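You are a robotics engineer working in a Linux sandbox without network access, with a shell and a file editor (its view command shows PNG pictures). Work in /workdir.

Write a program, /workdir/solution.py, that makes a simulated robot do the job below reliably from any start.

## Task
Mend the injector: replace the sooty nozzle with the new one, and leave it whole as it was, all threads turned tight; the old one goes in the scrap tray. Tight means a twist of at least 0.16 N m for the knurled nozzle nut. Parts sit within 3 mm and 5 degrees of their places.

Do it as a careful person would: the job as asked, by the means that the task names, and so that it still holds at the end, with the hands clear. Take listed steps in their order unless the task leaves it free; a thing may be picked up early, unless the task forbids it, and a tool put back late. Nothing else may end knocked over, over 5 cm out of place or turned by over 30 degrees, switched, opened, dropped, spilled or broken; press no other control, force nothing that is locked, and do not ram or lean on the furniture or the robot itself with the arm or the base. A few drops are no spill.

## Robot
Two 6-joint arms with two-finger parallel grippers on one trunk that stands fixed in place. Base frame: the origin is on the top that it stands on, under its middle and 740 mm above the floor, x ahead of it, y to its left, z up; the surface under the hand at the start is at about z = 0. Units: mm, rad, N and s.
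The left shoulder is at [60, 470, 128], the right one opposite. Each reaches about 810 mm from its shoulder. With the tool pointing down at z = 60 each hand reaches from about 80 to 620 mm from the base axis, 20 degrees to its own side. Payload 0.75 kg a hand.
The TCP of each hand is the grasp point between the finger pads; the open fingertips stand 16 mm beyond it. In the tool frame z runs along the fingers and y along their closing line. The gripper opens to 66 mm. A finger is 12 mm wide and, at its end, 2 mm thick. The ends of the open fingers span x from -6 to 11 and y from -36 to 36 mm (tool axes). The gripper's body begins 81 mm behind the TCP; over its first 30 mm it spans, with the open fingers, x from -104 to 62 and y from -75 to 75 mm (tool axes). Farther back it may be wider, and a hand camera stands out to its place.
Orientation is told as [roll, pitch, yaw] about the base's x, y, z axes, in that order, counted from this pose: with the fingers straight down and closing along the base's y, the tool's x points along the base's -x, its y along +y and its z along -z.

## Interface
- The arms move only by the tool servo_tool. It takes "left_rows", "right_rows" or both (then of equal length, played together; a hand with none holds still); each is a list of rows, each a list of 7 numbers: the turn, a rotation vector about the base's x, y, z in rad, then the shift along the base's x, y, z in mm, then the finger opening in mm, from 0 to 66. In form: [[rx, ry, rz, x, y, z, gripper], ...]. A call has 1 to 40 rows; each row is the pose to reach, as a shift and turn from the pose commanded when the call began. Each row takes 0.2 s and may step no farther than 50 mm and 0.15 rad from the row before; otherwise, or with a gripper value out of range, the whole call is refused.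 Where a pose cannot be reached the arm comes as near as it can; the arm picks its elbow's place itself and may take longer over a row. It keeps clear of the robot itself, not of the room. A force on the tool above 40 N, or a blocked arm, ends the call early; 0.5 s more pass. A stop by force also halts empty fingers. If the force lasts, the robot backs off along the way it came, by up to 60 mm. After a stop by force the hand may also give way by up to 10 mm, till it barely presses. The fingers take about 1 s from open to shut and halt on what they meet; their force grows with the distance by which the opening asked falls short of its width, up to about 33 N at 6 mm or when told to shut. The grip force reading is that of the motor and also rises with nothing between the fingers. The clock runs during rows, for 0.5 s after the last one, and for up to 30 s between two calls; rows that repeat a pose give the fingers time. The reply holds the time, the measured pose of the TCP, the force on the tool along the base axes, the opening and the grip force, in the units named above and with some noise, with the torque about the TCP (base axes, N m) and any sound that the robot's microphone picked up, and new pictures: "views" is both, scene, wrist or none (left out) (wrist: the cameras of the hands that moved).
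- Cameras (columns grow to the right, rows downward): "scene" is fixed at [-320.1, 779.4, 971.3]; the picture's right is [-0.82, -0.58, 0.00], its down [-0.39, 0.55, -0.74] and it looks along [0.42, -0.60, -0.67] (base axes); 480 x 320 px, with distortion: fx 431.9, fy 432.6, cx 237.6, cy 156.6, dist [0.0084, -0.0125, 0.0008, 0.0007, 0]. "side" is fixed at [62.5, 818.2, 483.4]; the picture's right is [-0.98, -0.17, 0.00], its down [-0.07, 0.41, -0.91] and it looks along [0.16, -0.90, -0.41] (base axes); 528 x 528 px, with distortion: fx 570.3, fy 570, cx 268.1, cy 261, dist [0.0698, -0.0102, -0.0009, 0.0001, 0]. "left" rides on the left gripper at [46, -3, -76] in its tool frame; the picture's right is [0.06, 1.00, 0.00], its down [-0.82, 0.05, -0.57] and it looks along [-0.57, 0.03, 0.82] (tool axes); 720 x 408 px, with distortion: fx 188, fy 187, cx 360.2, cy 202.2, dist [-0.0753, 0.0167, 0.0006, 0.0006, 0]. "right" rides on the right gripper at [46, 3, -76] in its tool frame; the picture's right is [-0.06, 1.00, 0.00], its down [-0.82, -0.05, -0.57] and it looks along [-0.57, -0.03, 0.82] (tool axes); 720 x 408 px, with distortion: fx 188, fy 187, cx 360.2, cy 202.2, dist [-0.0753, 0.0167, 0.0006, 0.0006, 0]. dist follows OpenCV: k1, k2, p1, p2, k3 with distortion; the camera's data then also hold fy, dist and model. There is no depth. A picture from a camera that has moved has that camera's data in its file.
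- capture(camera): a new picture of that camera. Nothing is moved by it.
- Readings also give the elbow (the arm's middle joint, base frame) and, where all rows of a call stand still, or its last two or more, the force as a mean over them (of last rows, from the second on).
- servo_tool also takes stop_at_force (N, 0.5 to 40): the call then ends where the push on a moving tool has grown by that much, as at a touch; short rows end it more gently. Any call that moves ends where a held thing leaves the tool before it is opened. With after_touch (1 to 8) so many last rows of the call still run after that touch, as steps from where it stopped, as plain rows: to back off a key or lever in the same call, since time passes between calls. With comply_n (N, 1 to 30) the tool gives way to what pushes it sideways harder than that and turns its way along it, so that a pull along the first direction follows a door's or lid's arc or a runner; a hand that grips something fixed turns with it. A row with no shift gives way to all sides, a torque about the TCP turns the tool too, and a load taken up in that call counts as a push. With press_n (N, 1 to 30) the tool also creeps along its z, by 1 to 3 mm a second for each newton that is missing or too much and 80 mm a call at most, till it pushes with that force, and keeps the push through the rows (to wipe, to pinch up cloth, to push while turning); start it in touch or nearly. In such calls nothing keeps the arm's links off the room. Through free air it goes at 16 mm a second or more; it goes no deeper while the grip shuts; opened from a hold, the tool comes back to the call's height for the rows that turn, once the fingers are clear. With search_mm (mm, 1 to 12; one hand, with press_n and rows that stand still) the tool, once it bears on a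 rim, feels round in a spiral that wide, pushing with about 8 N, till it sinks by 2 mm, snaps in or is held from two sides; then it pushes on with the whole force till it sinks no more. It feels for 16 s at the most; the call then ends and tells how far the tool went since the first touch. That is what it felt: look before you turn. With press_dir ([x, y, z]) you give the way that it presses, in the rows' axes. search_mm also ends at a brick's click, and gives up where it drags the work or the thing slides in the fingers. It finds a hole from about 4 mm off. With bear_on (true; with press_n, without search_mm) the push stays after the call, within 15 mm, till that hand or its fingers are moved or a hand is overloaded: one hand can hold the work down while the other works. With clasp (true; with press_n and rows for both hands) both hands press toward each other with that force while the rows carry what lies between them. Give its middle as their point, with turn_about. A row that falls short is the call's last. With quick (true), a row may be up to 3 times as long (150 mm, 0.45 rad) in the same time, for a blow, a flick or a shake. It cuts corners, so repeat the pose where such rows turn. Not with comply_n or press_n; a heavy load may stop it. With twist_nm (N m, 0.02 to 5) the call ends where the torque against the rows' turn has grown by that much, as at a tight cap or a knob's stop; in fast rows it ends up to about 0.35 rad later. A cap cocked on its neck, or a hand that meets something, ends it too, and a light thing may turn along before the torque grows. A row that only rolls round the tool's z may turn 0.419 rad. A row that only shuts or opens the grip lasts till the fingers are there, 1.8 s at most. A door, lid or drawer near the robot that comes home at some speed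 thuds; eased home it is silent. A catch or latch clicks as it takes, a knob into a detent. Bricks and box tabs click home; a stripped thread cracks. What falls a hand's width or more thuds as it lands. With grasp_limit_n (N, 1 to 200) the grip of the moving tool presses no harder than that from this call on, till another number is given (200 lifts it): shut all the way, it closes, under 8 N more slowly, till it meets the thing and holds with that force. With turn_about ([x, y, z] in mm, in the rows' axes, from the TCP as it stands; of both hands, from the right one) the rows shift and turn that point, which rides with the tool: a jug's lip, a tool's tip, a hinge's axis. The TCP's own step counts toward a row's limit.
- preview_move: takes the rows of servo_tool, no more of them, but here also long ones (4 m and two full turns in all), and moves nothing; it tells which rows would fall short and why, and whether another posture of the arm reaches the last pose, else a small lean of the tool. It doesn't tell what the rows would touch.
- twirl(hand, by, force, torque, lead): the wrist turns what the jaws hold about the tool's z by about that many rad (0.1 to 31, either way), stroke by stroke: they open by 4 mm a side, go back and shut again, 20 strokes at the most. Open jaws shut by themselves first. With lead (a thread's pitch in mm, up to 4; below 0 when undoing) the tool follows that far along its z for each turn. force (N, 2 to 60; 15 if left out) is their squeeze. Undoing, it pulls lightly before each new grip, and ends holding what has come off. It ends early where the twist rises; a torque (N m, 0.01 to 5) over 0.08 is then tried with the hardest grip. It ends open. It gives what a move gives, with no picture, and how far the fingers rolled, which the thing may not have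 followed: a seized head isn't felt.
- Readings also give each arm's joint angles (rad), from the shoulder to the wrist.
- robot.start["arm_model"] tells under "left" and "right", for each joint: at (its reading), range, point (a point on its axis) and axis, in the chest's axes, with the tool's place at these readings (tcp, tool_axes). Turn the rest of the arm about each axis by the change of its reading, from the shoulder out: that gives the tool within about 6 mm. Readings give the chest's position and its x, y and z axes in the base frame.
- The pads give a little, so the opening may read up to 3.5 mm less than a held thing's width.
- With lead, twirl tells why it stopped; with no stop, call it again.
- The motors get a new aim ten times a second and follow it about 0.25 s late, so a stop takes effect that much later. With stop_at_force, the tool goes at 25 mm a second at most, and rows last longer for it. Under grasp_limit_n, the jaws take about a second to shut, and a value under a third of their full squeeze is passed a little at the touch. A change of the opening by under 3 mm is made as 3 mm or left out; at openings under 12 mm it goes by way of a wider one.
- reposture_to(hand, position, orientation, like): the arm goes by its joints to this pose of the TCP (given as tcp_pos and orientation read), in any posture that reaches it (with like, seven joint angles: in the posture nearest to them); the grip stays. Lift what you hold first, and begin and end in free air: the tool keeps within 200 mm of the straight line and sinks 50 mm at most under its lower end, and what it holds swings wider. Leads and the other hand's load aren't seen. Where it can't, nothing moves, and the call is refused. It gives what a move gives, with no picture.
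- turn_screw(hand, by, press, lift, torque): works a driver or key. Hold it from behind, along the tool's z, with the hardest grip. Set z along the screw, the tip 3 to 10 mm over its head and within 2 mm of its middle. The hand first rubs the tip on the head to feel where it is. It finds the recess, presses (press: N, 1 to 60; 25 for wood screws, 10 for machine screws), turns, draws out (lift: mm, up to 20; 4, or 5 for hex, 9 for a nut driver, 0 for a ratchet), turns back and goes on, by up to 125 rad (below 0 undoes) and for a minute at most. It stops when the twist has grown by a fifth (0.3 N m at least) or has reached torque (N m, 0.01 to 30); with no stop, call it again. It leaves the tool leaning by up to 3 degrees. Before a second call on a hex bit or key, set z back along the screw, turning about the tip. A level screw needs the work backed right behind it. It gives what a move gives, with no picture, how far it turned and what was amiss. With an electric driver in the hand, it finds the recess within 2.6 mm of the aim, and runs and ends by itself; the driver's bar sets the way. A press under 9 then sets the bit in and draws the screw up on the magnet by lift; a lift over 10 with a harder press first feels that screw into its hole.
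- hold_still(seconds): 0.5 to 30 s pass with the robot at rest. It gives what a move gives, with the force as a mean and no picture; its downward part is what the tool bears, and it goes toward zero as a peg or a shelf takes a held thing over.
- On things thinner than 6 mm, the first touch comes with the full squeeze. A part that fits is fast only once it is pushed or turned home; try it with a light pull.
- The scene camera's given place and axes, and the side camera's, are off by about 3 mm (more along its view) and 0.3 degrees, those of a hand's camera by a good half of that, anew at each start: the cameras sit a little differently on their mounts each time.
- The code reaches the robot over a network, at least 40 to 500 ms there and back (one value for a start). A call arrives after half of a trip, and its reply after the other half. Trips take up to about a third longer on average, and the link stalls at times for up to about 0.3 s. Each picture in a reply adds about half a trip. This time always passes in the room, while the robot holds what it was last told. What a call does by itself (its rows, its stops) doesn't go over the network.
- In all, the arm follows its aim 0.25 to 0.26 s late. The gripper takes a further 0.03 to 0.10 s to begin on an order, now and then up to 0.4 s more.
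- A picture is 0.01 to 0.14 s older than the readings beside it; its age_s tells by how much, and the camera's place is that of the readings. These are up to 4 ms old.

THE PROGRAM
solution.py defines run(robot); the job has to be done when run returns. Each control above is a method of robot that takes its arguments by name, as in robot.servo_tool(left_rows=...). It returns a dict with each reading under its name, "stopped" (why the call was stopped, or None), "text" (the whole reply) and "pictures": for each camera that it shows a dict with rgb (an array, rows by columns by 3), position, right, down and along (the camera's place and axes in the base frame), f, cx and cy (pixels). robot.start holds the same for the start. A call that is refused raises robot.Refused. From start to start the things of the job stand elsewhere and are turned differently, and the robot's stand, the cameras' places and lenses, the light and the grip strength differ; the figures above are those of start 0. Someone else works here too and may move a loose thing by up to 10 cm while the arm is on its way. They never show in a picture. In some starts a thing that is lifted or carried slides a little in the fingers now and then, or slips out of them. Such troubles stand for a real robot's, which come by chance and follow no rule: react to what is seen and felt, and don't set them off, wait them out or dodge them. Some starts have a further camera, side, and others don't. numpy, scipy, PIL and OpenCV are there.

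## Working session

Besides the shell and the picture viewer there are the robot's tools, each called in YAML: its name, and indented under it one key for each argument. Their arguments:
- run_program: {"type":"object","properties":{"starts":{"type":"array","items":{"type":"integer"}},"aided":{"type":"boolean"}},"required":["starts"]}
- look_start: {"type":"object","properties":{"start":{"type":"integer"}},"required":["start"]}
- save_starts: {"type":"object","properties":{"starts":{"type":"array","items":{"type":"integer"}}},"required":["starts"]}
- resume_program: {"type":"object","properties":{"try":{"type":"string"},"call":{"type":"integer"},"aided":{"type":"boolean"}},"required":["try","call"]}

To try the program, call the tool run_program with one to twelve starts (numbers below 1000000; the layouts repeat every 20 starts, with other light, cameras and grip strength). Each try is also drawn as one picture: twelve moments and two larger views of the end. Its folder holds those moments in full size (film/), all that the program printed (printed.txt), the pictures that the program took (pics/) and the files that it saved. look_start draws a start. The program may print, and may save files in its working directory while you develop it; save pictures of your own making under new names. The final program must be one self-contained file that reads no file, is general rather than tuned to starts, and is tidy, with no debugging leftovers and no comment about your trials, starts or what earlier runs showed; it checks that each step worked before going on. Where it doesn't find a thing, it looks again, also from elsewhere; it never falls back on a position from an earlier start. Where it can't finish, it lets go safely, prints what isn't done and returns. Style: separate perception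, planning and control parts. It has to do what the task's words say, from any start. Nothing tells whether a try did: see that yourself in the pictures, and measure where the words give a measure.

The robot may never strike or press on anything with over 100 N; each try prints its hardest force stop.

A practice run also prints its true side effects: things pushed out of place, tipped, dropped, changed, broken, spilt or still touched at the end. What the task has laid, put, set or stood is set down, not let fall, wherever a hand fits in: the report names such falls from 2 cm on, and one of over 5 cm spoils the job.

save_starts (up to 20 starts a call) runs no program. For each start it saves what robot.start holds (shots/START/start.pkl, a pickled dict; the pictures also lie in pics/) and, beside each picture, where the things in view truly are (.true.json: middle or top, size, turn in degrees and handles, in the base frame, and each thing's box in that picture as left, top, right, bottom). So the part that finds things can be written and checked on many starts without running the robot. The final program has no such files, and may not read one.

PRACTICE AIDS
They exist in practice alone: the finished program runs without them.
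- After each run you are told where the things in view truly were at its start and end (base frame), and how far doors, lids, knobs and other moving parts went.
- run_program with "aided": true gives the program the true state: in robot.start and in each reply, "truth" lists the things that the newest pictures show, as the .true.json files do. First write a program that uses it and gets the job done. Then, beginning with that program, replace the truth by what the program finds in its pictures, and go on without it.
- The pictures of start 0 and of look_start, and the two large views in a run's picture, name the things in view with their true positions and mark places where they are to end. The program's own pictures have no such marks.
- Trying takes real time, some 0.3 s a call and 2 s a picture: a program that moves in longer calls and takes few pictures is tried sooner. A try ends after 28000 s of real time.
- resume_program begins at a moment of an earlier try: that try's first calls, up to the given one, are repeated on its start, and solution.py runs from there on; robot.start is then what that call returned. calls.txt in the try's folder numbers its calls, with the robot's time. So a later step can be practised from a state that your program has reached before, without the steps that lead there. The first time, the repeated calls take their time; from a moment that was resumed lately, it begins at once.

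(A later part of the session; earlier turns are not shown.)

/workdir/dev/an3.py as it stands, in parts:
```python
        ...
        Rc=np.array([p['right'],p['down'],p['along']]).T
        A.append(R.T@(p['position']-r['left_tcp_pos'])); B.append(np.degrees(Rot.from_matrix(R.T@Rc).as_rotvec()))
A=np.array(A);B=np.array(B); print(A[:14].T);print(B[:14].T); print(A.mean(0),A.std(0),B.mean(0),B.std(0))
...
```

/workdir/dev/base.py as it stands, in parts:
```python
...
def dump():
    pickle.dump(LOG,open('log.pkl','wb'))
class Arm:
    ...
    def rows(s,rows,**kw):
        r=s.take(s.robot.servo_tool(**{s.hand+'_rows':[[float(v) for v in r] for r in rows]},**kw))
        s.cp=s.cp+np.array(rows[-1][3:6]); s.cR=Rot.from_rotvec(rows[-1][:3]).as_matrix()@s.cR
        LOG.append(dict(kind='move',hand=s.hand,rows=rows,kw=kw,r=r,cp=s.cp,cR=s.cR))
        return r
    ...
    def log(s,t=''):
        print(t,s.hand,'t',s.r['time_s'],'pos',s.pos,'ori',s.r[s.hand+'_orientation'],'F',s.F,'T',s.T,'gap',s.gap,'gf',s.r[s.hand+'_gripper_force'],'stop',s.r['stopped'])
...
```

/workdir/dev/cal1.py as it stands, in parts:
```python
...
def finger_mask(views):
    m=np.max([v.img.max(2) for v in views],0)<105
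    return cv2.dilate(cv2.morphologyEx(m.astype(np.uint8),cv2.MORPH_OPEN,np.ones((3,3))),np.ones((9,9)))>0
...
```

View /workdir/v/a.png

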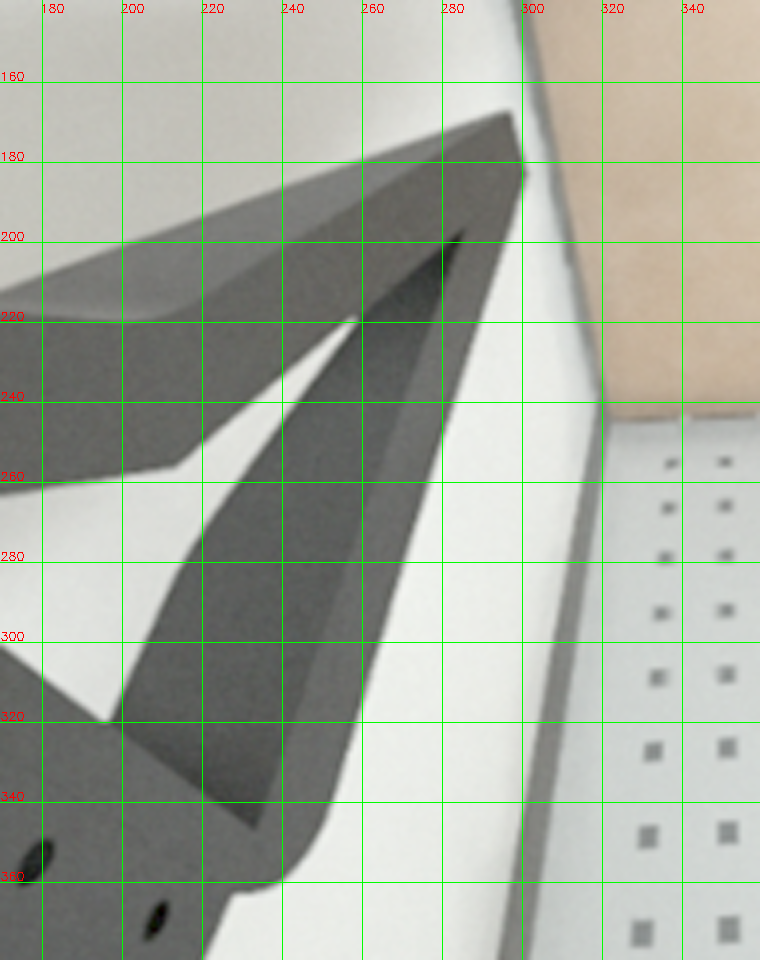

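```bash
cd /workdir; mkdir -p src; cat > src/00_head.py <<'E'
"""Replace the sooty nozzle of the injector with the new one.

The program has three parts. Perception fits outline models of the vise, the
parts and the fingers to the pictures. Planning picks hands, places and paths.
Control moves the soft arms and carries out and checks each step.
Units are mm, rad, N and s; poses are given in the base frame.
"""
import cv2
import numpy as np
from scipy.spatial.transform import Rotation


# --------------------------------------------------------------------------
# Geometry
# --------------------------------------------------------------------------

UP = np.array([0.0, 0.0, 1.0])
TOOL_DOWN = np.diag([-1.0, 1.0, -1.0])


def unit(v):
    return v / np.maximum(np.linalg.norm(v, axis=-1, keepdims=True), 1e-12)


def turn(rotvec):
    return Rotation.from_rotvec(np.array(rotvec, float)).as_matrix()


def rotvec(matrix):
    return Rotation.from_matrix(matrix).as_rotvec()


def turn_between(a, b):
    """The smallest turn that takes the direction a to the direction b."""
    axis = np.cross(a, b)
    if np.linalg.norm(axis) < 1e-9 and np.dot(a, b) < 0:
        return turn(np.pi * unit(np.cross(a, np.eye(3)[np.argmin(np.abs(a))])))
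    return turn(unit(axis) * np.arctan2(np.linalg.norm(axis), np.dot(a, b)))


def angle_between(a, b):
    return float(np.arctan2(np.linalg.norm(np.cross(a, b)), np.dot(a, b)))


def wrap(angle):
    return (angle + np.pi) % (2 * np.pi) - np.pi


def skew(v):
    return np.array([[0, -v[2], v[1]], [v[2], 0, -v[0]], [-v[1], v[0], 0.0]])


def spread(tilt, shift):
    """Covariance of a small motion (turn, shift) from its standard deviations."""
    return np.diag(np.r_[np.ones(3) * tilt, np.ones(3) * shift] ** 2)


class Pose:
    """A rigid placement: axes R (as columns) and origin p."""

    def __init__(self, R=None, p=(0, 0, 0)):
        self.R = np.eye(3) if R is None else np.array(R, float)
        self.p = np.array(p, float)

    def __matmul__(self, other):
        return Pose(self.R @ other.R, self.apply(other.p))

    @property
    def axis(self):
        return self.R[:, 2]

    def apply(self, points):
        return np.asarray(points, float) @ self.R.T + self.p

    def local(self, points):
        return (np.asarray(points, float) - self.p) @ self.R

    def inverse(self):
        return Pose(self.R.T, -self.p @ self.R)

    def nudged(self, motion):
        """Turned about its origin by motion[:3] and shifted by motion[3:]."""
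        return Pose(turn(motion[:3]) @ self.R, self.p + motion[3:])

    def shifted(self, shift):
        return Pose(self.R, self.p + shift)

    def motion_to(self, other):
        return np.r_[rotvec(other.R @ self.R.T), other.p - self.p]
E
cat > src/10_shapes.py <<'E'


# --------------------------------------------------------------------------
# Perception: shapes and their outlines
# --------------------------------------------------------------------------

# A cue mixes red, green and blue so that a shape is higher than what is behind it.
ANY = (0.0, 0.0, 0.0)
BLUE = (-1.0, 0.0, 1.0)
DARK = (-0.3, -0.5, -0.7)
BRIGHT = (0.9, 0.2, 0.0)
COPPER = (1.1, -1.2, -0.3)


class Outline:
    """Points on a contour, with tangent, outward normal, cue, weight and owner."""

    FIELDS = ("points", "tangents", "normals", "cues", "weights", "owners")

    def __init__(self, points, tangents, normals, cues=ANY, weights=1.0, owners=0):
        count = len(points)
        self.points = np.reshape(points, (count, 3))
        self.tangents = np.broadcast_to(tangents, (count, 3))
        self.normals = np.broadcast_to(normals, (count, 3))
        self.cues = np.broadcast_to(cues, (count, 3))
        self.weights = np.broadcast_to(weights, count)
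        self.owners = np.broadcast_to(owners, count)

    def __len__(self):
        return len(self.points)

    def __getitem__(self, keep):
        return Outline(*(getattr(self, name)[keep] for name in self.FIELDS))

    @classmethod
    def join(cls, pieces):
        pieces = [cls(np.zeros((0, 3)), UP, UP)] + list(pieces)
        return cls(*(np.concatenate([getattr(piece, name) for piece in pieces]) for name in cls.FIELDS))

    def styled(self, cues, weights, owners=0):
        return Outline(self.points, self.tangents, self.normals, cues, weights, owners)

    def placed(self, pose):
        return Outline(pose.apply(self.points), self.tangents @ pose.R.T, self.normals @ pose.R.T,
                       self.cues, self.weights, self.owners)


def midpoints(count):
    return (np.arange(count) + 0.5) / count


class Box:
    """An upright box with rounded edges."""

    def __init__(self, low, high, cue=ANY, weight=1.0, spacing=5.0, rounding=1.0):
        self.low, self.high = np.array(low, float), np.array(high, float)
        self.cue, self.weight, self.spacing, self.rounding = cue, weight, spacing, rounding

    def outline(self, eye):
        low, high = self.low + self.rounding, self.high - self.rounding
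        pieces = []
        for a, b, c in ((0, 1, 2), (1, 2, 0), (2, 0, 1)):
            along = low[a] + (high[a] - low[a]) * (0.03 + 0.94 * midpoints(int((high[a] - low[a]) / self.spacing) + 1))
            for sign_b, sign_c in ((-1, -1), (-1, 1), (1, -1), (1, 1)):
                corner = np.where([sign_b > 0, sign_c > 0], high[[b, c]], low[[b, c]])
                sight = corner - eye[[b, c]]
                normal = unit(np.array([-sight[1], sight[0]]))
                if normal[0] * sign_b * normal[1] * sign_c > 0:
                    normal *= np.sign(normal[0] * sign_b)
                    points, normals = np.zeros((len(along), 3)), np.zeros(3)
                    points[:, a], points[:, [b, c]] = along, corner + self.rounding * normal
                    normals[[b, c]] = normal
                    pieces.append(Outline(points, np.eye(3)[a], normals))
        return Outline.join(pieces)

    def hides(self, eye, points, margin):
        """Whether the box, grown sideways by the margin, lies between the eye and each point."""
        grow = np.array([margin, margin, min(margin, 0)])
        rays = points - eye + 1e-9
        ends = np.stack([(self.low - grow - eye) / rays, (self.high + grow - eye) / rays])
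        enter, leave = ends.min(0).max(1), ends.max(0).min(1)
        return (enter < leave) & (enter < 1) & (leave > 0)


class Lathe:
    """A solid of revolution round z; its profile of (height, radius) runs from foot to top.

    Creases are the indices of profile corners whose rims show inside the silhouette.
    """

    def __init__(self, profile, cue=ANY, weight=1.0, spacing=2.5, creases=(), centre=(0, 0)):
        self.profile = np.array(profile, float)
        self.cue, self.weight, self.spacing, self.creases = cue, weight, spacing, creases
        self.centre = np.r_[centre, 0.0]
        steps = np.diff(self.profile, axis=0)
        self.slopes = np.r_[-np.pi / 2, np.arctan2(-steps[:, 1], steps[:, 0]), np.pi / 2]

    def outline(self, eye):
        eye = eye - self.centre
        reach, bearing = max(np.hypot(*eye[:2]), 1e-6), np.arctan2(eye[1], eye[0])
        pieces = []
        for i, (height, radius) in enumerate(self.profile):
            pieces.append(self._rim(i, height, radius, reach, bearing, eye[2]))
            if i + 1 < len(self.profile):
                pieces += self._flanks(i, reach, bearing, eye[2])
        outline = Outline.join(pieces)
        outline.points += self.centre
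        return outline

    def _rim(self, i, height, radius, reach, bearing, eye_height):
        offsets = (midpoints(max(8, int(2 * np.pi * radius / self.spacing))) - 0.5) * 2 * np.pi
        below, above = (np.cos(slope) * (reach * np.cos(offsets) - radius) + np.sin(slope) * (eye_height - height) > 0
                       for slope in self.slopes[i:i + 2])
        shown = (below != above) & (self.slopes[i] < self.slopes[i + 1])
        if i in self.creases:
            shown |= below & above
        angles = bearing + offsets[shown]
        radial = np.c_[np.cos(angles), np.sin(angles), 0 * angles]
        slope = self.slopes[i:i + 2].mean()
        return Outline(radial * radius + UP * height, np.cross(UP, radial), radial * np.cos(slope) + UP * np.sin(slope))

    def _flanks(self, i, reach, bearing, eye_height):
        (z0, r0), (z1, r1), slope = self.profile[i], self.profile[i + 1], self.slopes[i + 1]
        cosine = (r0 + np.tan(slope) * (z0 - eye_height)) / reach
        if z1 - z0 < 1.5 or abs(cosine) > 0.98:
            return []
        pieces = []
        for angle in bearing + np.arccos(cosine) * np.array([-1, 1]):
            radial = np.array([np.cos(angle), np.sin(angle), 0])
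            foot, top = radial * r0 + UP * z0, radial * r1 + UP * z1
            seen = np.linalg.norm(np.cross(top - foot, unit(
                np.array([reach * np.cos(bearing), reach * np.sin(bearing), eye_height]) - foot)))
            along = midpoints(int(seen / self.spacing) + 1)[:, None]
            pieces.append(Outline(foot + along * (top - foot), unit(top - foot),
                                  radial * np.cos(slope) + UP * np.sin(slope)))
        return pieces

    def hides(self, eye, points, margin):
        """Whether the solid, grown sideways by the margin, lies between the eye and each point."""
        heights, radii = self.profile.T
        start, rays = eye - self.centre, points - eye + 1e-9
        flat = (rays[:, :2] ** 2).sum(1)
        nearest = -(rays[:, :2] @ start[:2]) / flat
        half = np.sqrt(np.maximum(nearest ** 2 - (start[:2] @ start[:2] - (radii.max() + margin) ** 2) / flat, 0))
        caps = (heights[[0, -1], None] + np.array([[0.2], [-0.2]]) - start[2]) / rays[:, 2]
        enter = np.maximum(np.maximum(nearest - half, caps.min(0)), 0)
        leave = np.minimum(np.minimum(nearest + half, caps.max(0)), 1)
        hidden = enter < leave
        along = enter[hidden, None] + (leave - enter)[hidden, None] * midpoints(24)
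        probes = start + along[..., None] * rays[hidden, None]
        inside = np.hypot(probes[..., 0], probes[..., 1]) < np.interp(probes[..., 2], heights, radii) + margin
        hidden[hidden] = inside.any(1)
        return hidden

    def raised(self, height):
        return Lathe(self.profile + [height, 0], self.cue, self.weight, self.spacing, self.creases, self.centre[:2])


class Model:
    """Shapes that move as one. Shapes without weight only hide the others."""

    def __init__(self, *shapes):
        self.shapes = shapes

    def __add__(self, other):
        return Model(*self.shapes, *other.shapes)

    def raised(self, height):
        return Model(*(shape.raised(height) for shape in self.shapes))

    def outline(self, eye):
        outline = Outline.join(shape.outline(eye).styled(shape.cue, shape.weight, i)
                               for i, shape in enumerate(self.shapes) if shape.weight > 0)
        short = outline.points + unit(eye - outline.points) * 0.8
        hidden = np.zeros(len(outline), bool)
        for i, shape in enumerate(self.shapes):
            margin = -0.3 if shape.weight > 0 else 0.5
            hidden |= shape.hides(eye, short, margin)
        return outline[~hidden]

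    def hides(self, eye, points, margin):
        return np.any([shape.hides(eye, points, margin) for shape in self.shapes], axis=0)
E
cat > src/20_view.py <<'E'


# --------------------------------------------------------------------------
# Perception: pictures and the fitting of models
# --------------------------------------------------------------------------

TABLE_COLOUR = np.array([0.75, 0.56, 0.42], np.float32)
WORK_AREA = np.array([[x, y, 0.0] for x in range(40, 441, 10) for y in range(-340, 341, 10)])
EDGE_CONTRAST = 0.04


def sample(image, pixels, mode=cv2.INTER_LINEAR):
    """The image's values at an array of pixels of shape (rows, columns, 2)."""
    return cv2.remap(image, np.ascontiguousarray(pixels, np.float32), None, mode, borderMode=cv2.BORDER_REPLICATE)


class View:
    """A picture with its camera's pose, its colours balanced on the table."""

    def __init__(self, picture, pose=None):
        self.rgb = np.asarray(picture["rgb"])
        self.focal = np.array([picture["f"], picture.get("fy", picture["f"])], float)
        self.centre = np.array([picture["cx"], picture["cy"]], float)
        self.dist = np.array(picture.get("dist", np.zeros(5)), float)
        self.pose = pose or self.given_pose(picture)
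        self.free = np.ones(self.rgb.shape[:2], np.uint8)
        self.blockers = []
        self.image = self.rgb.astype(np.float32) * (TABLE_COLOUR / self._table_colour())
        self._slopes = {}

    @staticmethod
    def given_pose(picture):
        axes = np.array([picture["right"], picture["down"], picture["along"]], float).T
        return Pose(Rotation.from_matrix(axes).as_matrix(), picture["position"])

    def _table_colour(self):
        pixels = self.project(WORK_AREA[self.sees(WORK_AREA)]).round().astype(int)
        colours = self.rgb[pixels[:, 1], pixels[:, 0]].astype(np.float32) + 1
        red, green, blue = colours.T
        wooden = (red > 1.12 * blue) & (red < 1.75 * green) & (green > blue) & (red > 0.5 * np.percentile(np.r_[red, 0], 75))
        if wooden.sum() < 20:
            return TABLE_COLOUR * max(float(np.percentile(self.rgb, 75)), 20.0) * 1.5
        return np.median(colours[wooden], axis=0)

    def project(self, points):
        local = self.pose.local(points)
        flat = np.clip(local[..., :2] / np.maximum(local[..., 2:], 1e-3), -4, 4)
        x, y = flat[..., 0], flat[..., 1]
        k1, k2, p1, p2, k3 = self.dist
        r2 = x * x + y * y
        gain = 1 + r2 * (k1 + r2 * (k2 + r2 * k3))
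        bent = np.stack([x * gain + 2 * p1 * x * y + p2 * (r2 + 2 * x * x),
                         y * gain + p1 * (r2 + 2 * y * y) + 2 * p2 * x * y], -1)
        return bent * self.focal + self.centre

    def rays(self, pixels):
        matrix = np.array([[self.focal[0], 0, self.centre[0]], [0, self.focal[1], self.centre[1]], [0, 0, 1]])
        flat = cv2.undistortPoints(np.reshape(pixels, (-1, 1, 2)).astype(float), matrix, self.dist)[:, 0]
        return unit(np.c_[flat, np.ones(len(flat))] @ self.pose.R.T)

    def on_level(self, pixels, height):
        """Where the rays of these pixels meet the level plane at this height."""
        rays = self.rays(pixels)
        return self.pose.p + rays * ((height - self.pose.p[2]) / np.minimum(rays[:, 2], -1e-3))[:, None]

    def sees(self, points):
        """Whether each point lies in the picture and is hidden by nothing known."""
        local, pixels = self.pose.local(points), self.project(points).round().astype(int)
        seen = np.hypot(local[:, 0], local[:, 1]) < 1.2 * local[:, 2] * np.hypot(*(self.centre / self.focal))
        seen &= (pixels >= 3).all(1) & (pixels < np.array(self.free.shape[::-1]) - 3).all(1)
        seen[seen] = self.free[pixels[seen, 1], pixels[seen, 0]] > 0
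        for model, pose in self.blockers:
            seen &= ~model.hides(pose.local(self.pose.p), pose.local(points), 1.0)
        return seen

    def slopes(self, blur):
        """The blurred image's slopes along the columns and the rows."""
        if blur not in self._slopes:
            smooth = cv2.GaussianBlur(self.image, (0, 0), blur)
            gain = np.hypot(blur, 1) / 2
            self._slopes[blur] = [cv2.Sobel(smooth, -1, dx, 1 - dx, ksize=1, scale=gain) for dx in (1, 0)]
        return self._slopes[blur]


def respond(slopes, cues):
    """The edge strength of colour slopes (..., points, 3) for each point's cue."""
    return np.where(cues.any(-1), (slopes * cues).sum(-1), 0.7 * np.linalg.norm(slopes, axis=-1))


class Trace:
    """A model's visible outline in a view, and how it moves there with the model."""

    def __init__(self, view, model, pose):
        outline = model.outline(pose.local(view.pose.p)).placed(pose)
        self.view, self.outline = view, outline[view.sees(outline.points)]
        points = self.outline.points
        self.pixels = view.project(points)
        by_shift = np.stack([view.project(points + 0.05 * e) - self.pixels for e in np.eye(3)], -1) / 0.05
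        self.motion = np.concatenate([np.cross((points - pose.p)[:, None], by_shift), by_shift], -1)
        tangents = unit(np.einsum("nij,nj->ni", by_shift, self.outline.tangents))
        normals = np.c_[tangents[:, 1], -tangents[:, 0]]
        outward = np.einsum("ni,nij,nj->n", normals, by_shift, self.outline.normals)
        self.normals = normals * np.where(outward < 0, -1, 1)[:, None]
        self.across = np.einsum("ni,nij->nj", self.normals, self.motion)

    def scores(self, motions, blur):
        """How well the outline lies on edges after each of these small motions."""
        pixels = self.pixels + (motions @ self.motion.reshape(-1, 6).T).reshape(len(motions), -1, 2)
        normals = self.normals.astype(np.float32)
        slopes = sum(sample(slope, pixels) * -normals[:, [i]] for i, slope in enumerate(self.view.slopes(blur)))
        strength = np.maximum(respond(slopes, self.outline.cues.astype(np.float32)), 0)
        return (strength / (strength + EDGE_CONTRAST)) @ self.outline.weights

    def edges(self, reach):
        """For each point, how far out the best edge within reach lies, and its strength."""
        steps = np.arange(-reach - 1, reach + 1.01, 0.5)
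        line = self.pixels + steps[:, None, None] * self.normals
        sideways = self.normals[:, ::-1] * [1, -1]
        profile = sum(sample(self.view.image, line + k * sideways, cv2.INTER_CUBIC) for k in (-1, 0, 1)) / 3
        strength = respond(profile[:-2] - profile[2:], self.outline.cues)
        before, here, after = strength[:-2], strength[1:-1], strength[2:]
        peaks = np.where((here >= before) & (here >= after), np.maximum(here, 0), 0)
        best = (peaks * np.exp(-0.5 * (steps[2:-2, None] / reach) ** 2)).argmax(0), np.arange(len(self.pixels))
        bend = np.minimum(before[best] - 2 * here[best] + after[best], -1e-9)
        return steps[2:-2][best[0]] + 0.25 * np.clip((before[best] - after[best]) / bend, -2, 2), peaks[best]


class Fit:
    """A model's fitted pose with its covariance, and the share of its outline that was found."""

    def __init__(self, pose, covariance, support=0.0, count=0, merit=-np.inf):
        self.pose, self.covariance = pose, covariance
        self.support, self.count, self.merit = support, count, merit


def refine(view, model, expected, covariance, pose=None, reaches=(3, 2, 2)):
    """Draw the model's outline onto the nearest edges, held to the expected pose by the covariance."""
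    pose, stiffness = pose or expected, np.zeros((7, 7))
    stiffness[:6, :6], stiffness[6, 6] = np.linalg.inv(covariance), 1 / 0.15 ** 2
    for reach in reaches:
        trace = Trace(view, model, pose)
        if len(trace.pixels) < 6:
            return Fit(expected, covariance)
        offsets, strength = trace.edges(reach)
        clear = np.clip(strength / EDGE_CONTRAST - 0.25, 0, 1)
        # The last unknown is a swelling of the whole outline, as blur and glare make it.
        effect = np.c_[trace.across, np.ones(len(offsets))]
        so_far, step = np.r_[expected.motion_to(pose), 0], np.zeros(7)
        for tolerance in np.geomspace(reach / 2, 0.5, 5):
            misses = offsets - effect @ step
            weights = trace.outline.weights * clear / (1 + (misses / tolerance) ** 2) ** 2 / 0.6 ** 2
            information = effect.T @ (effect * weights[:, None]) + stiffness
            step = np.linalg.solve(information, effect.T @ (weights * offsets) - stiffness @ so_far)
        pose = pose.nudged(step[:6])
    found = trace.outline.weights @ (clear * np.exp(-0.5 * ((offsets - effect @ step) / 0.6) ** 2))
    strain = (so_far + step) @ stiffness @ (so_far + step)
    return Fit(pose, np.linalg.inv(information)[:6, :6], found / trace.outline.weights.sum(), len(offsets),
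               found - 0.5 * strain)


def search(view, model, expected, covariance, tries=3):
    """Find the model anywhere within the covariance: anneal random guesses, then refine the best."""
    random = np.random.default_rng(0)
    trace = Trace(view, model, expected)
    if len(trace.pixels) < 6:
        return Fit(expected, covariance)
    root = np.linalg.cholesky(covariance)
    # Guesses are drawn along the directions in which the outline moves most and least.
    _, pixels_per_sigma, modes = np.linalg.svd(trace.motion.reshape(-1, 6) @ root, full_matrices=False)
    pixels_per_sigma /= np.sqrt(len(trace.pixels))
    to_motion = modes @ root.T
    fits = [refine(view, model, expected, covariance)]
    for _ in range(tries):
        guesses = random.normal(size=(1200 if pixels_per_sigma[0] > 3 else 300, 6)) * 1.2
        for blur, jitter in ((2.0, 2.0), (2.0, 1.4), (1.2, 1.0), (1.2, 0.7), (0.7, 0.5), (0.7, 0.0)):
            merits = trace.scores(guesses @ to_motion, blur) - 0.3 * (guesses ** 2).sum(1)
            best = guesses[np.argsort(-merits)[:30]]
            guesses = np.repeat(best, 10, axis=0)
            guesses += random.normal(size=guesses.shape) * np.minimum(jitter / (pixels_per_sigma + 1e-9), 0.5)
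        fits.append(refine(view, model, expected, covariance, expected.nudged(best[0] @ to_motion)))
    return max(fits, key=lambda fit: fit.merit)
E
cat > dev/lib.py <<'E'
import glob,pickle,sys
def load(*names,ns=None):
    ns={} if ns is None else ns
    for f in sorted(glob.glob('/workdir/src/*.py')):
        if not names or any(f.split('/')[-1].startswith(n) for n in names): exec(compile(open(f).read(),f,'exec'),ns)
    return ns
def overlay(ns,view,items,size=470,pad=10,flip=True):
    import cv2,numpy as np
    us=[ns['Trace'](view,m,p).pixels for m,p in items]
    u=np.concatenate(us)
    if len(u)==0: return np.zeros((size,size,3),np.uint8)
    c=(u.min(0)+u.max(0))/2; h=(u.max(0)-u.min(0)).max()/2+pad; z=size/(2*h)
    M=np.array([[z,0,size/2-c[0]*z],[0,z,size/2-c[1]*z]])
    im=cv2.warpAffine(np.clip(view.image[...,::-1]*255,0,255).astype(np.uint8),M,(size,size),flags=cv2.INTER_CUBIC)
    for k,u in enumerate(us):
        for q in u*z+M[:,2]: cv2.circle(im,(int(round(q[0])),int(round(q[1]))),1,[(0,255,0),(255,0,255),(255,255,0)][k%3],-1)
    return np.ascontiguousarray(im[::-1,::-1]) if flip else im
def sheet(ims,cols,path='/workdir/v/a.png',labels=None):
    import cv2,numpy as np
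    ims=[np.ascontiguousarray(i) for i in ims]
    if labels:
        for i,l in zip(ims,labels): cv2.putText(i,str(l),(4,16),0,0.5,(0,0,0),3); cv2.putText(i,str(l),(4,16),0,0.5,(0,255,255),1)
    ims=ims+[ims[0]*0]*(-len(ims)%cols)
    cv2.imwrite(path,np.vstack([np.hstack(ims[i:i+cols]) for i in range(0,len(ims),cols)]))
E
cat > dev/cal2.py <<'E'
import sys; sys.path.insert(0,'/workdir/dev')
from lib import *
load('00','10','20',ns=globals())
np.set_printoptions(precision=2,suppress=True,linewidth=200)
G=dict(px=40,py=55,pz=8,bx1=24,by=28,bz=40,kx0=-22,kx1=-.5,ky=28,kz=40,kb=11,rb=12,rs=10,rt=4.5,rn=13.8,ox=30,oy=45,orw=6.5,orh=5.3,oz=13.5,zt=144,rc=1.5,zc=147)
def model(G):
    g=type('g',(),G)
    return Model(Box((-g.px,-g.py,0),(g.px,g.py,g.pz),BLUE),Box((.5,-g.by,g.pz),(g.bx1,g.by,g.bz),BLUE,0),Box((g.kx0,-g.ky,g.kb),(g.kx1,g.ky,g.kz),DARK,0.5),
      *[Lathe([(g.pz,g.orw),(g.pz+1.3,g.orw),(g.pz+1.3,g.orh),(g.oz,g.orh)],BRIGHT,1,3.5,centre=(sx*g.ox,sy*g.oy)) for sx in (-1,1) for sy in (-1,1)],
      Box((10,-7,48),(36,7,62),weight=0),Box((-29,-26,24),(-21,-14,36),weight=0),Box((-29,14,24),(-21,26,36),weight=0),
      Lathe([(40,g.rb),(70,g.rb)],DARK,0.3),Lathe([(73,g.rn),(107,g.rn),(107,13),(119,13),(121,11)],ANY,0.3),Lathe([(121,g.rs),(133,g.rs)],COPPER,1.5),
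      Lathe([(133,g.rt),(g.zt,g.rt),(g.zc,g.rc)],DARK,1.5,1.5))
if __name__=='__main__':
    import time
    L=pickle.load(open('runs/003_start0/log.pkl','rb'))
    V=[View(e['r']['pictures'][e['cam']]) for e in L if e['kind']=='snap' and e['tag']!='stair']
    from cal1 import finger_mask
    for v in V: v.img=v.rgb
    fm=finger_mask(V); M=model(G); F=[]
    for v in V:
        v.free=(~fm).astype(np.uint8); o=Pose(None,(275,50,0))
        A=np.eye(6); A[3:,:3]=-skew(o.p-v.pose.p)
        t=time.time(); f=search(v,M,o,A@spread(0.04,6)@A.T); F.append(f)
        c=o@f.pose.inverse()@v.pose; m=v.pose.motion_to(c)
        print(v.pose.p-o.p,m[3:],np.degrees(m[:3]),round(f.support,2),f.count,round(time.time()-t,2))
    pickle.dump([(f.pose.R,f.pose.p) for f in F],open('dev/cal2.pkl','wb'))
    sheet([overlay(globals(),V[i],[(M,F[i].pose)]) for i in (1,3,5,8,10,13,15,22)],4)
E
python3 dev/cal2.py
```

```text
[-47.9  -1.1 304. ] [10.68  3.41 -6.99] [ 2.04  1.61 -0.4 ] 0.64 265 0.24
[-47.9  -4.2 240.1] [8.25 3.4  0.23] [ 2.28  1.29 -0.86] 0.53 266 0.24
[ -3.6  46.1 259.3] [ 3.84 -1.09 -2.75] [ 2.81  0.33 -0.52] 0.56 257 0.24
[ -3.9 100.7 220.1] [3.76 3.51 6.55] [ 1.76  0.17 -0.47] 0.59 273 0.26
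[ -4.  127.7 154.4] [1.31 5.49 4.62] [ 1.01  0.42 -0.73] 0.56 283 0.26
[ -4.5 138.2 102.3] [ 1.05  1.8  -2.28] [-3.22  0.06 -1.79] 0.56 292 0.27
[ -3.8  99.8 266.3] [ 3.29 -0.15  4.92] [ 2.45  0.21 -0.29] 0.61 268 0.25
[-34.7  34.1 264.6] [ 9.28 -1.26 -3.71] [ 2.94  1.47 -0.58] 0.58 249 0.24
[-74.   70.4 220.4] [6.28 3.71 6.07] [ 1.59  0.65 -0.53] 0.58 265 0.25
[-91.   90.3 155.6] [1.38 8.44 1.61] [ 0.26 -1.02  0.04] 0.57 282 0.27
[-97.3  98.1 102.6] [7.46 3.97 4.91] [ 0.44 -1.38  0.86] 0.59 280 0.27
[-70.7  69.5 265.3] [12.91 -3.82  0.72] [ 3.17  1.94 -0.44] 0.61 259 0.25
[-50.4  -1.1 265.6] [10.1   4.18 -2.81] [ 1.77  1.61 -0.61] 0.55 269 0.26
[-101.6   -4.3  217.8] [8.5  4.23 6.12] [ 1.89  1.08 -0.47] 0.56 284 0.27
[-128.    -1.9  153.3] [5.26 4.6  5.74] [ 0.75 -0.47 -0.05] 0.53 306 0.28
[-138.4   -1.   101.9] [-1.26 -1.58  0.48] [ 2.3  -3.17  2.53] 0.46 316 0.28
[-98.6  -0.2 264.6] [12.76  5.32  2.15] [ 1.51  1.74 -0.63] 0.59 277 0.27
[-40.  -28.4 265. ] [10.43  7.22 -5.88] [ 1.27  1.78 -0.59] 0.58 262 0.25
[-87.1 -58.2 233.1] [8.51 5.9  4.22] [ 2.01  1.12 -0.8 ] 0.56 270 0.27
[-105.4  -73.5  164.4] [ 1.68 -0.54  5.54] [ 3.32 -0.43  0.64] 0.53 290 0.26
[-80.1 -62.4 244.2] [12.13  9.69  1.57] [ 1.18  1.88 -0.92] 0.57 266 0.26
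[ 38.5  24.  264.9] [-0.22  1.71 -3.8 ] [ 2.21 -0.45 -0.41] 0.56 238 0.24
[ 53.3  32.5 243.6] [-0.7  -0.43  0.76] [ 2.94 -0.43 -0.35] 0.53 244 0.24
[ 80.6   2.5 247.8] [-4.4   4.2  -0.07] [ 1.5  -1.04 -0.45] 0.56 255 0.24
```

View /workdir/v/a.png

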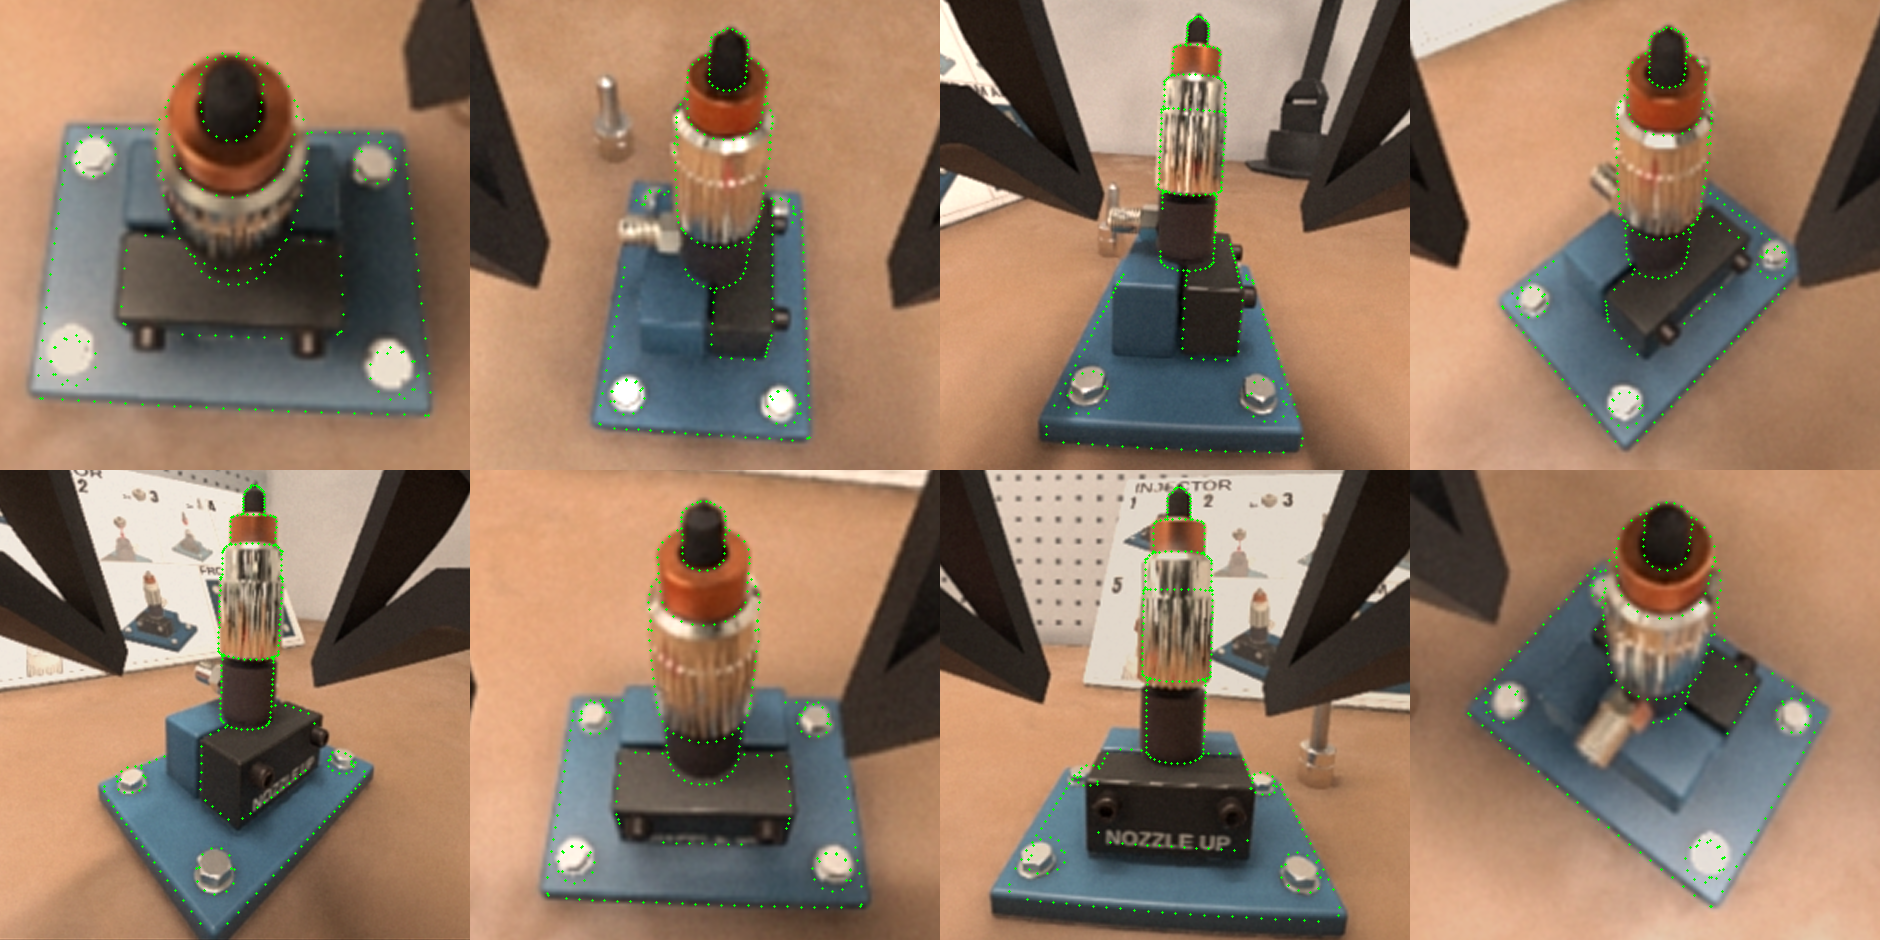

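```bash
cd /workdir; cat > dev/bundle.py <<'E'
import numpy as np
from scipy.spatial import cKDTree
def dense(M):
    import copy
    M=copy.deepcopy(M)
    for s in M.shapes: s.spacing/=8
    return M
def bundle(ns,items,G,keys,iters=6,reach=2,prior=None,verbose=True):
    """items: list of dict(view, model=fn(G), pose, expected, cov)"""
    Trace=ns['Trace']; n=len(keys); G0=dict(G)
    for it in range(iters):
        H=np.eye(n)*0.3; b=0.3*np.array([G0[k]-G[k] for k in keys]); sup=[]; back=[]
        for I in items:
            v=I['view']; M=I['model'](G)
            f=ns['refine'](v,M,I['expected'],I['cov'],I['pose'],(reach,2)); I['pose']=f.pose; I['fit']=f; sup.append(f.support)
            T=Trace(v,M,f.pose); off,st=T.edges(reach)
            w=T.outline.weights*np.clip(st/0.04-.25,0,1)/(1+(off/(reach/3))**2)**2/0.36
            eye=f.pose.local(v.pose.p)
            def offs(g):
                O=dense(I['model'](g)); O=ns['Outline'].join(s.outline(eye).styled(s.cue,1,i) for i,s in enumerate(O.shapes) if s.weight>0).placed(f.pose)
                _,j=cKDTree(np.c_[O.points,O.owners*100.,O.normals*2]).query(np.c_[T.outline.points,T.outline.owners*100.,T.outline.normals*2])
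                return ((v.project(O.points[j])-T.pixels)*T.normals).sum(1)
            o0=offs(G); use=I.get('keys',keys)
            A=np.stack([np.clip((offs({**G,k:G[k]+0.3})-o0)/0.3,-4,4) if k in use else 0*o0 for k in keys],1)
            B=np.c_[T.across,np.ones(len(off))]
            S=np.zeros((7,7)); S[:6,:6]=np.linalg.inv(I['cov']); S[6,6]=1/0.15**2
            so=np.r_[I['expected'].motion_to(f.pose),0]
            Hbb=B.T@(B*w[:,None])+S; Hab=A.T@(B*w[:,None]); gb=B.T@(w*off)-S@so
            H+=A.T@(A*w[:,None])-Hab@np.linalg.solve(Hbb,Hab.T); b+=A.T@(w*off)-Hab@np.linalg.solve(Hbb,gb)
            back.append((Hbb,Hab,gb))
        x=np.linalg.solve(H,b)
        for k,d in zip(keys,x): G[k]=round(float(G[k]+d),2)
        for I,(Hbb,Hab,gb) in zip(items,back): I['pose']=I['pose'].nudged(np.linalg.solve(Hbb,gb-Hab.T@x)[:6])
        if verbose and (it==iters-1 or it==0): print(round(np.mean(sup),3),{k:G[k] for k in keys})
    print('sd',dict(zip(keys,np.sqrt(np.diag(np.linalg.inv(H))).round(2).tolist())))
    return G
E
cat > dev/cal3.py <<'E'
from cal2 import *
from bundle import bundle
from cal1 import finger_mask
G.update(px=41,py=56,pz=9,ox=31,oy=45.5,oz=14.5,zs=121,zn=73,kb=11.5,kz=41,ky=29,kx0=-22.6,p0=0)
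def model(G):
    g=type('g',(),G)
    return Model(Box((-g.px,-g.py,g.p0),(g.px,g.py,g.pz),BLUE),Box((.5,-g.by,g.pz),(g.bx1,g.by,g.bz),BLUE,0),Box((g.kx0,-g.ky,g.kb),(g.kx1,g.ky,g.kz),DARK,0.5),
      *[Lathe([(g.pz,g.orw),(g.pz+1.3,g.orw),(g.oz,g.orh)],BRIGHT,1,3.5,centre=(sx*g.ox,sy*g.oy)) for sx in (-1,1) for sy in (-1,1)],
      Box((10,-7,48),(36,7,62),weight=0),Box((-29,-26,24),(-21,-14,36),weight=0),Box((-29,14,24),(-21,26,36),weight=0),
      Lathe([(40,g.rb),(70,g.rb)],DARK,0.3),Lathe([(g.zn,g.rn),(107,g.rn),(119,13),(121,11)],ANY,0.3),Lathe([(g.zs,g.rs),(132.5,g.rs),(133,g.rs-.5)],COPPER,1.5),
      Lathe([(133,g.rt),(g.zt,g.rt),(g.zc,g.rc)],DARK,1.5,1.5))
if __name__=='__main__':
    L=pickle.load(open('runs/003_start0/log.pkl','rb'))
    V=[View(e['r']['pictures'][e['cam']]) for e in L if e['kind']=='snap' and e['tag']!='stair']
    for v in V: v.img=v.rgb
    fm=finger_mask(V); I=[]; o=Pose(None,(275,50,0))
    for v in V:
        v.free=(~fm).astype(np.uint8); A=np.eye(6); A[3:,:3]=-skew(o.p-v.pose.p); C=A@spread(0.04,6)@A.T
        I.append(dict(view=v,model=model,expected=o,cov=C,pose=search(v,model(G),o,C).pose))
    keys=[k for k in G if k not in('by','bz','bx1','p0')]
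    bundle(globals(),I,G,keys,4,3)
    for i in I: i['pose']=search(i['view'],model(G),o,i['cov']).pose
    bundle(globals(),I,G,keys,6,2)
    for i in I:
        v=i['view'];f=i['fit'];m=v.pose.motion_to(o@f.pose.inverse()@v.pose)
        print(v.pose.p-o.p,m[3:],np.degrees(m[:3]),round(f.support,2))
    sheet([overlay(globals(),V[i],[(model(G),I[i]['pose'])]) for i in (1,3,5,8,10,13,15,22)],4)
E
time python3 dev/cal3.py
```

```text
0.631 {'px': 41.29, 'py': 56.87, 'pz': 9.18, 'kx0': -23.08, 'kx1': 0.46, 'ky': 29.31, 'kz': 41.27, 'kb': 11.65, 'rb': 12.0, 'rs': 10.24, 'rt': 4.69, 'rn': 13.97, 'ox': 30.23, 'oy': 45.91, 'orw': 6.1, 'orh': 5.14, 'oz': 14.42, 'zt': 143.36, 'rc': 0.71, 'zc': 147.52, 'zs': 120.96, 'zn': 73.09}
0.811 {'px': 41.57, 'py': 57.58, 'pz': 9.8, 'kx0': -23.47, 'kx1': 1.34, 'ky': 29.69, 'kz': 41.74, 'kb': 11.7, 'rb': 12.34, 'rs': 10.45, 'rt': 4.89, 'rn': 14.14, 'ox': 29.07, 'oy': 46.08, 'orw': 6.21, 'orh': 4.98, 'oz': 14.98, 'zt': 142.69, 'rc': 0.7, 'zc': 147.71, 'zs': 120.9, 'zn': 73.27}
sd {'px': 0.06, 'py': 0.07, 'pz': 0.12, 'kx0': 0.08, 'kx1': 0.12, 'ky': 0.07, 'kz': 0.17, 'kb': 0.18, 'rb': 0.1, 'rs': 0.03, 'rt': 0.03, 'rn': 0.06, 'ox': 0.05, 'oy': 0.06, 'orw': 0.04, 'orh': 0.09, 'oz': 0.17, 'zt': 0.1, 'rc': 0.12, 'zc': 0.1, 'zs': 0.08, 'zn': 0.14}
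0.825 {'px': 41.53, 'py': 57.57, 'pz': 9.83, 'kx0': -23.48, 'kx1': 1.42, 'ky': 29.68, 'kz': 41.72, 'kb': 11.8, 'rb': 12.42, 'rs': 10.44, 'rt': 4.88, 'rn': 14.15, 'ox': 29.0, 'oy': 46.03, 'orw': 6.24, 'orh': 4.98, 'oz': 15.04, 'zt': 142.63, 'rc': 0.7, 'zc': 147.65, 'zs': 120.88, 'zn': 73.34}
0.825 {'px': 41.51, 'py': 57.54, 'pz': 9.85, 'kx0': -23.5, 'kx1': 1.6, 'ky': 29.68, 'kz': 41.64, 'kb': 11.92, 'rb': 12.63, 'rs': 10.44, 'rt': 4.86, 'rn': 14.22, 'ox': 28.95, 'oy': 45.99, 'orw': 6.27, 'orh': 5.02, 'oz': 15.03, 'zt': 142.59, 'rc': 0.73, 'zc': 147.6, 'zs': 120.88, 'zn': 73.49}
sd {'px': 0.06, 'py': 0.08, 'pz': 0.12, 'kx0': 0.08, 'kx1': 0.14, 'ky': 0.07, 'kz': 0.17, 'kb': 0.18, 'rb': 0.09, 'rs': 0.03, 'rt': 0.04, 'rn': 0.06, 'ox': 0.05, 'oy': 0.06, 'orw': 0.04, 'orh': 0.09, 'oz': 0.16, 'zt': 0.11, 'rc': 0.13, 'zc': 0.1, 'zs': 0.09, 'zn': 0.14}
[-47.9  -1.1 304. ] [4.78 3.86 7.27] [ 1.98  0.83 -0.47] 0.88
[-47.9  -4.2 240.1] [4.77 3.82 7.72] [ 1.88  0.88 -0.56] 0.8
[ -3.6  46.1 259.3] [4.38 4.51 8.45] [ 2.05  0.45 -0.47] 0.73
[ -3.9 100.7 220.1] [5.29 5.38 8.21] [ 1.88  0.81 -0.73] 0.83
[ -4.  127.7 154.4] [3.72 6.72 3.77] [ 0.58  1.09 -1.65] 0.85
[ -4.5 138.2 102.3] [2.32 2.   2.51] [-1.18  0.93 -2.46] 0.85
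[ -3.8  99.8 266.3] [5.   4.22 8.52] [ 2.08  0.76 -0.46] 0.84
[-34.7  34.1 264.6] [5.43 4.29 8.28] [ 2.09  0.89 -0.52] 0.76
[-74.   70.4 220.4] [4.62 5.36 8.2 ] [ 1.85  0.62 -0.6 ] 0.82
[-91.   90.3 155.6] [4.44 5.99 5.32] [ 2.    0.13 -0.27] 0.78
[-97.3  98.1 102.6] [8.03 3.26 3.7 ] [ 0.43 -2.16  0.98] 0.85
[-70.7  69.5 265.3] [4.59 4.93 8.67] [ 1.99  0.61 -0.57] 0.85
[-50.4  -1.1 265.6] [4.65 4.06 7.45] [ 1.93  0.81 -0.54] 0.81
[-101.6   -4.3  217.8] [3.97 4.03 8.06] [ 1.96  0.45 -0.39] 0.86
[-128.    -1.9  153.3] [3.35 3.09 5.93] [ 1.85 -0.57  0.46] 0.87
[-138.4   -1.   101.9] [4.21 2.08 5.64] [ 1.3  -1.48  0.76] 0.78
[-98.6  -0.2 264.6] [4.37 4.41 8.18] [ 1.99  0.54 -0.58] 0.9
[-40.  -28.4 265. ] [5.05 3.68 6.21] [ 1.8   0.9  -0.55] 0.84
[-87.1 -58.2 233.1] [4.87 2.96 7.26] [ 2.04  0.63 -0.28] 0.85
[-105.4  -73.5  164.4] [3.16 1.32 6.99] [ 1.99 -0.04  0.47] 0.79
[-80.1 -62.4 244.2] [4.32 3.12 7.52] [ 2.04  0.56 -0.53] 0.85
[ 38.5  24.  264.9] [5.73 4.52 7.3 ] [ 1.82  0.49 -0.53] 0.74
[ 53.3  32.5 243.6] [6.29 4.59 7.58] [ 1.81  0.69 -0.56] 0.81
[ 80.6   2.5 247.8] [5.33 4.27 6.34] [ 1.72  0.55 -0.49] 0.84
real	0m50.316s
user	1m0.592s
sys	0m1.022s
```

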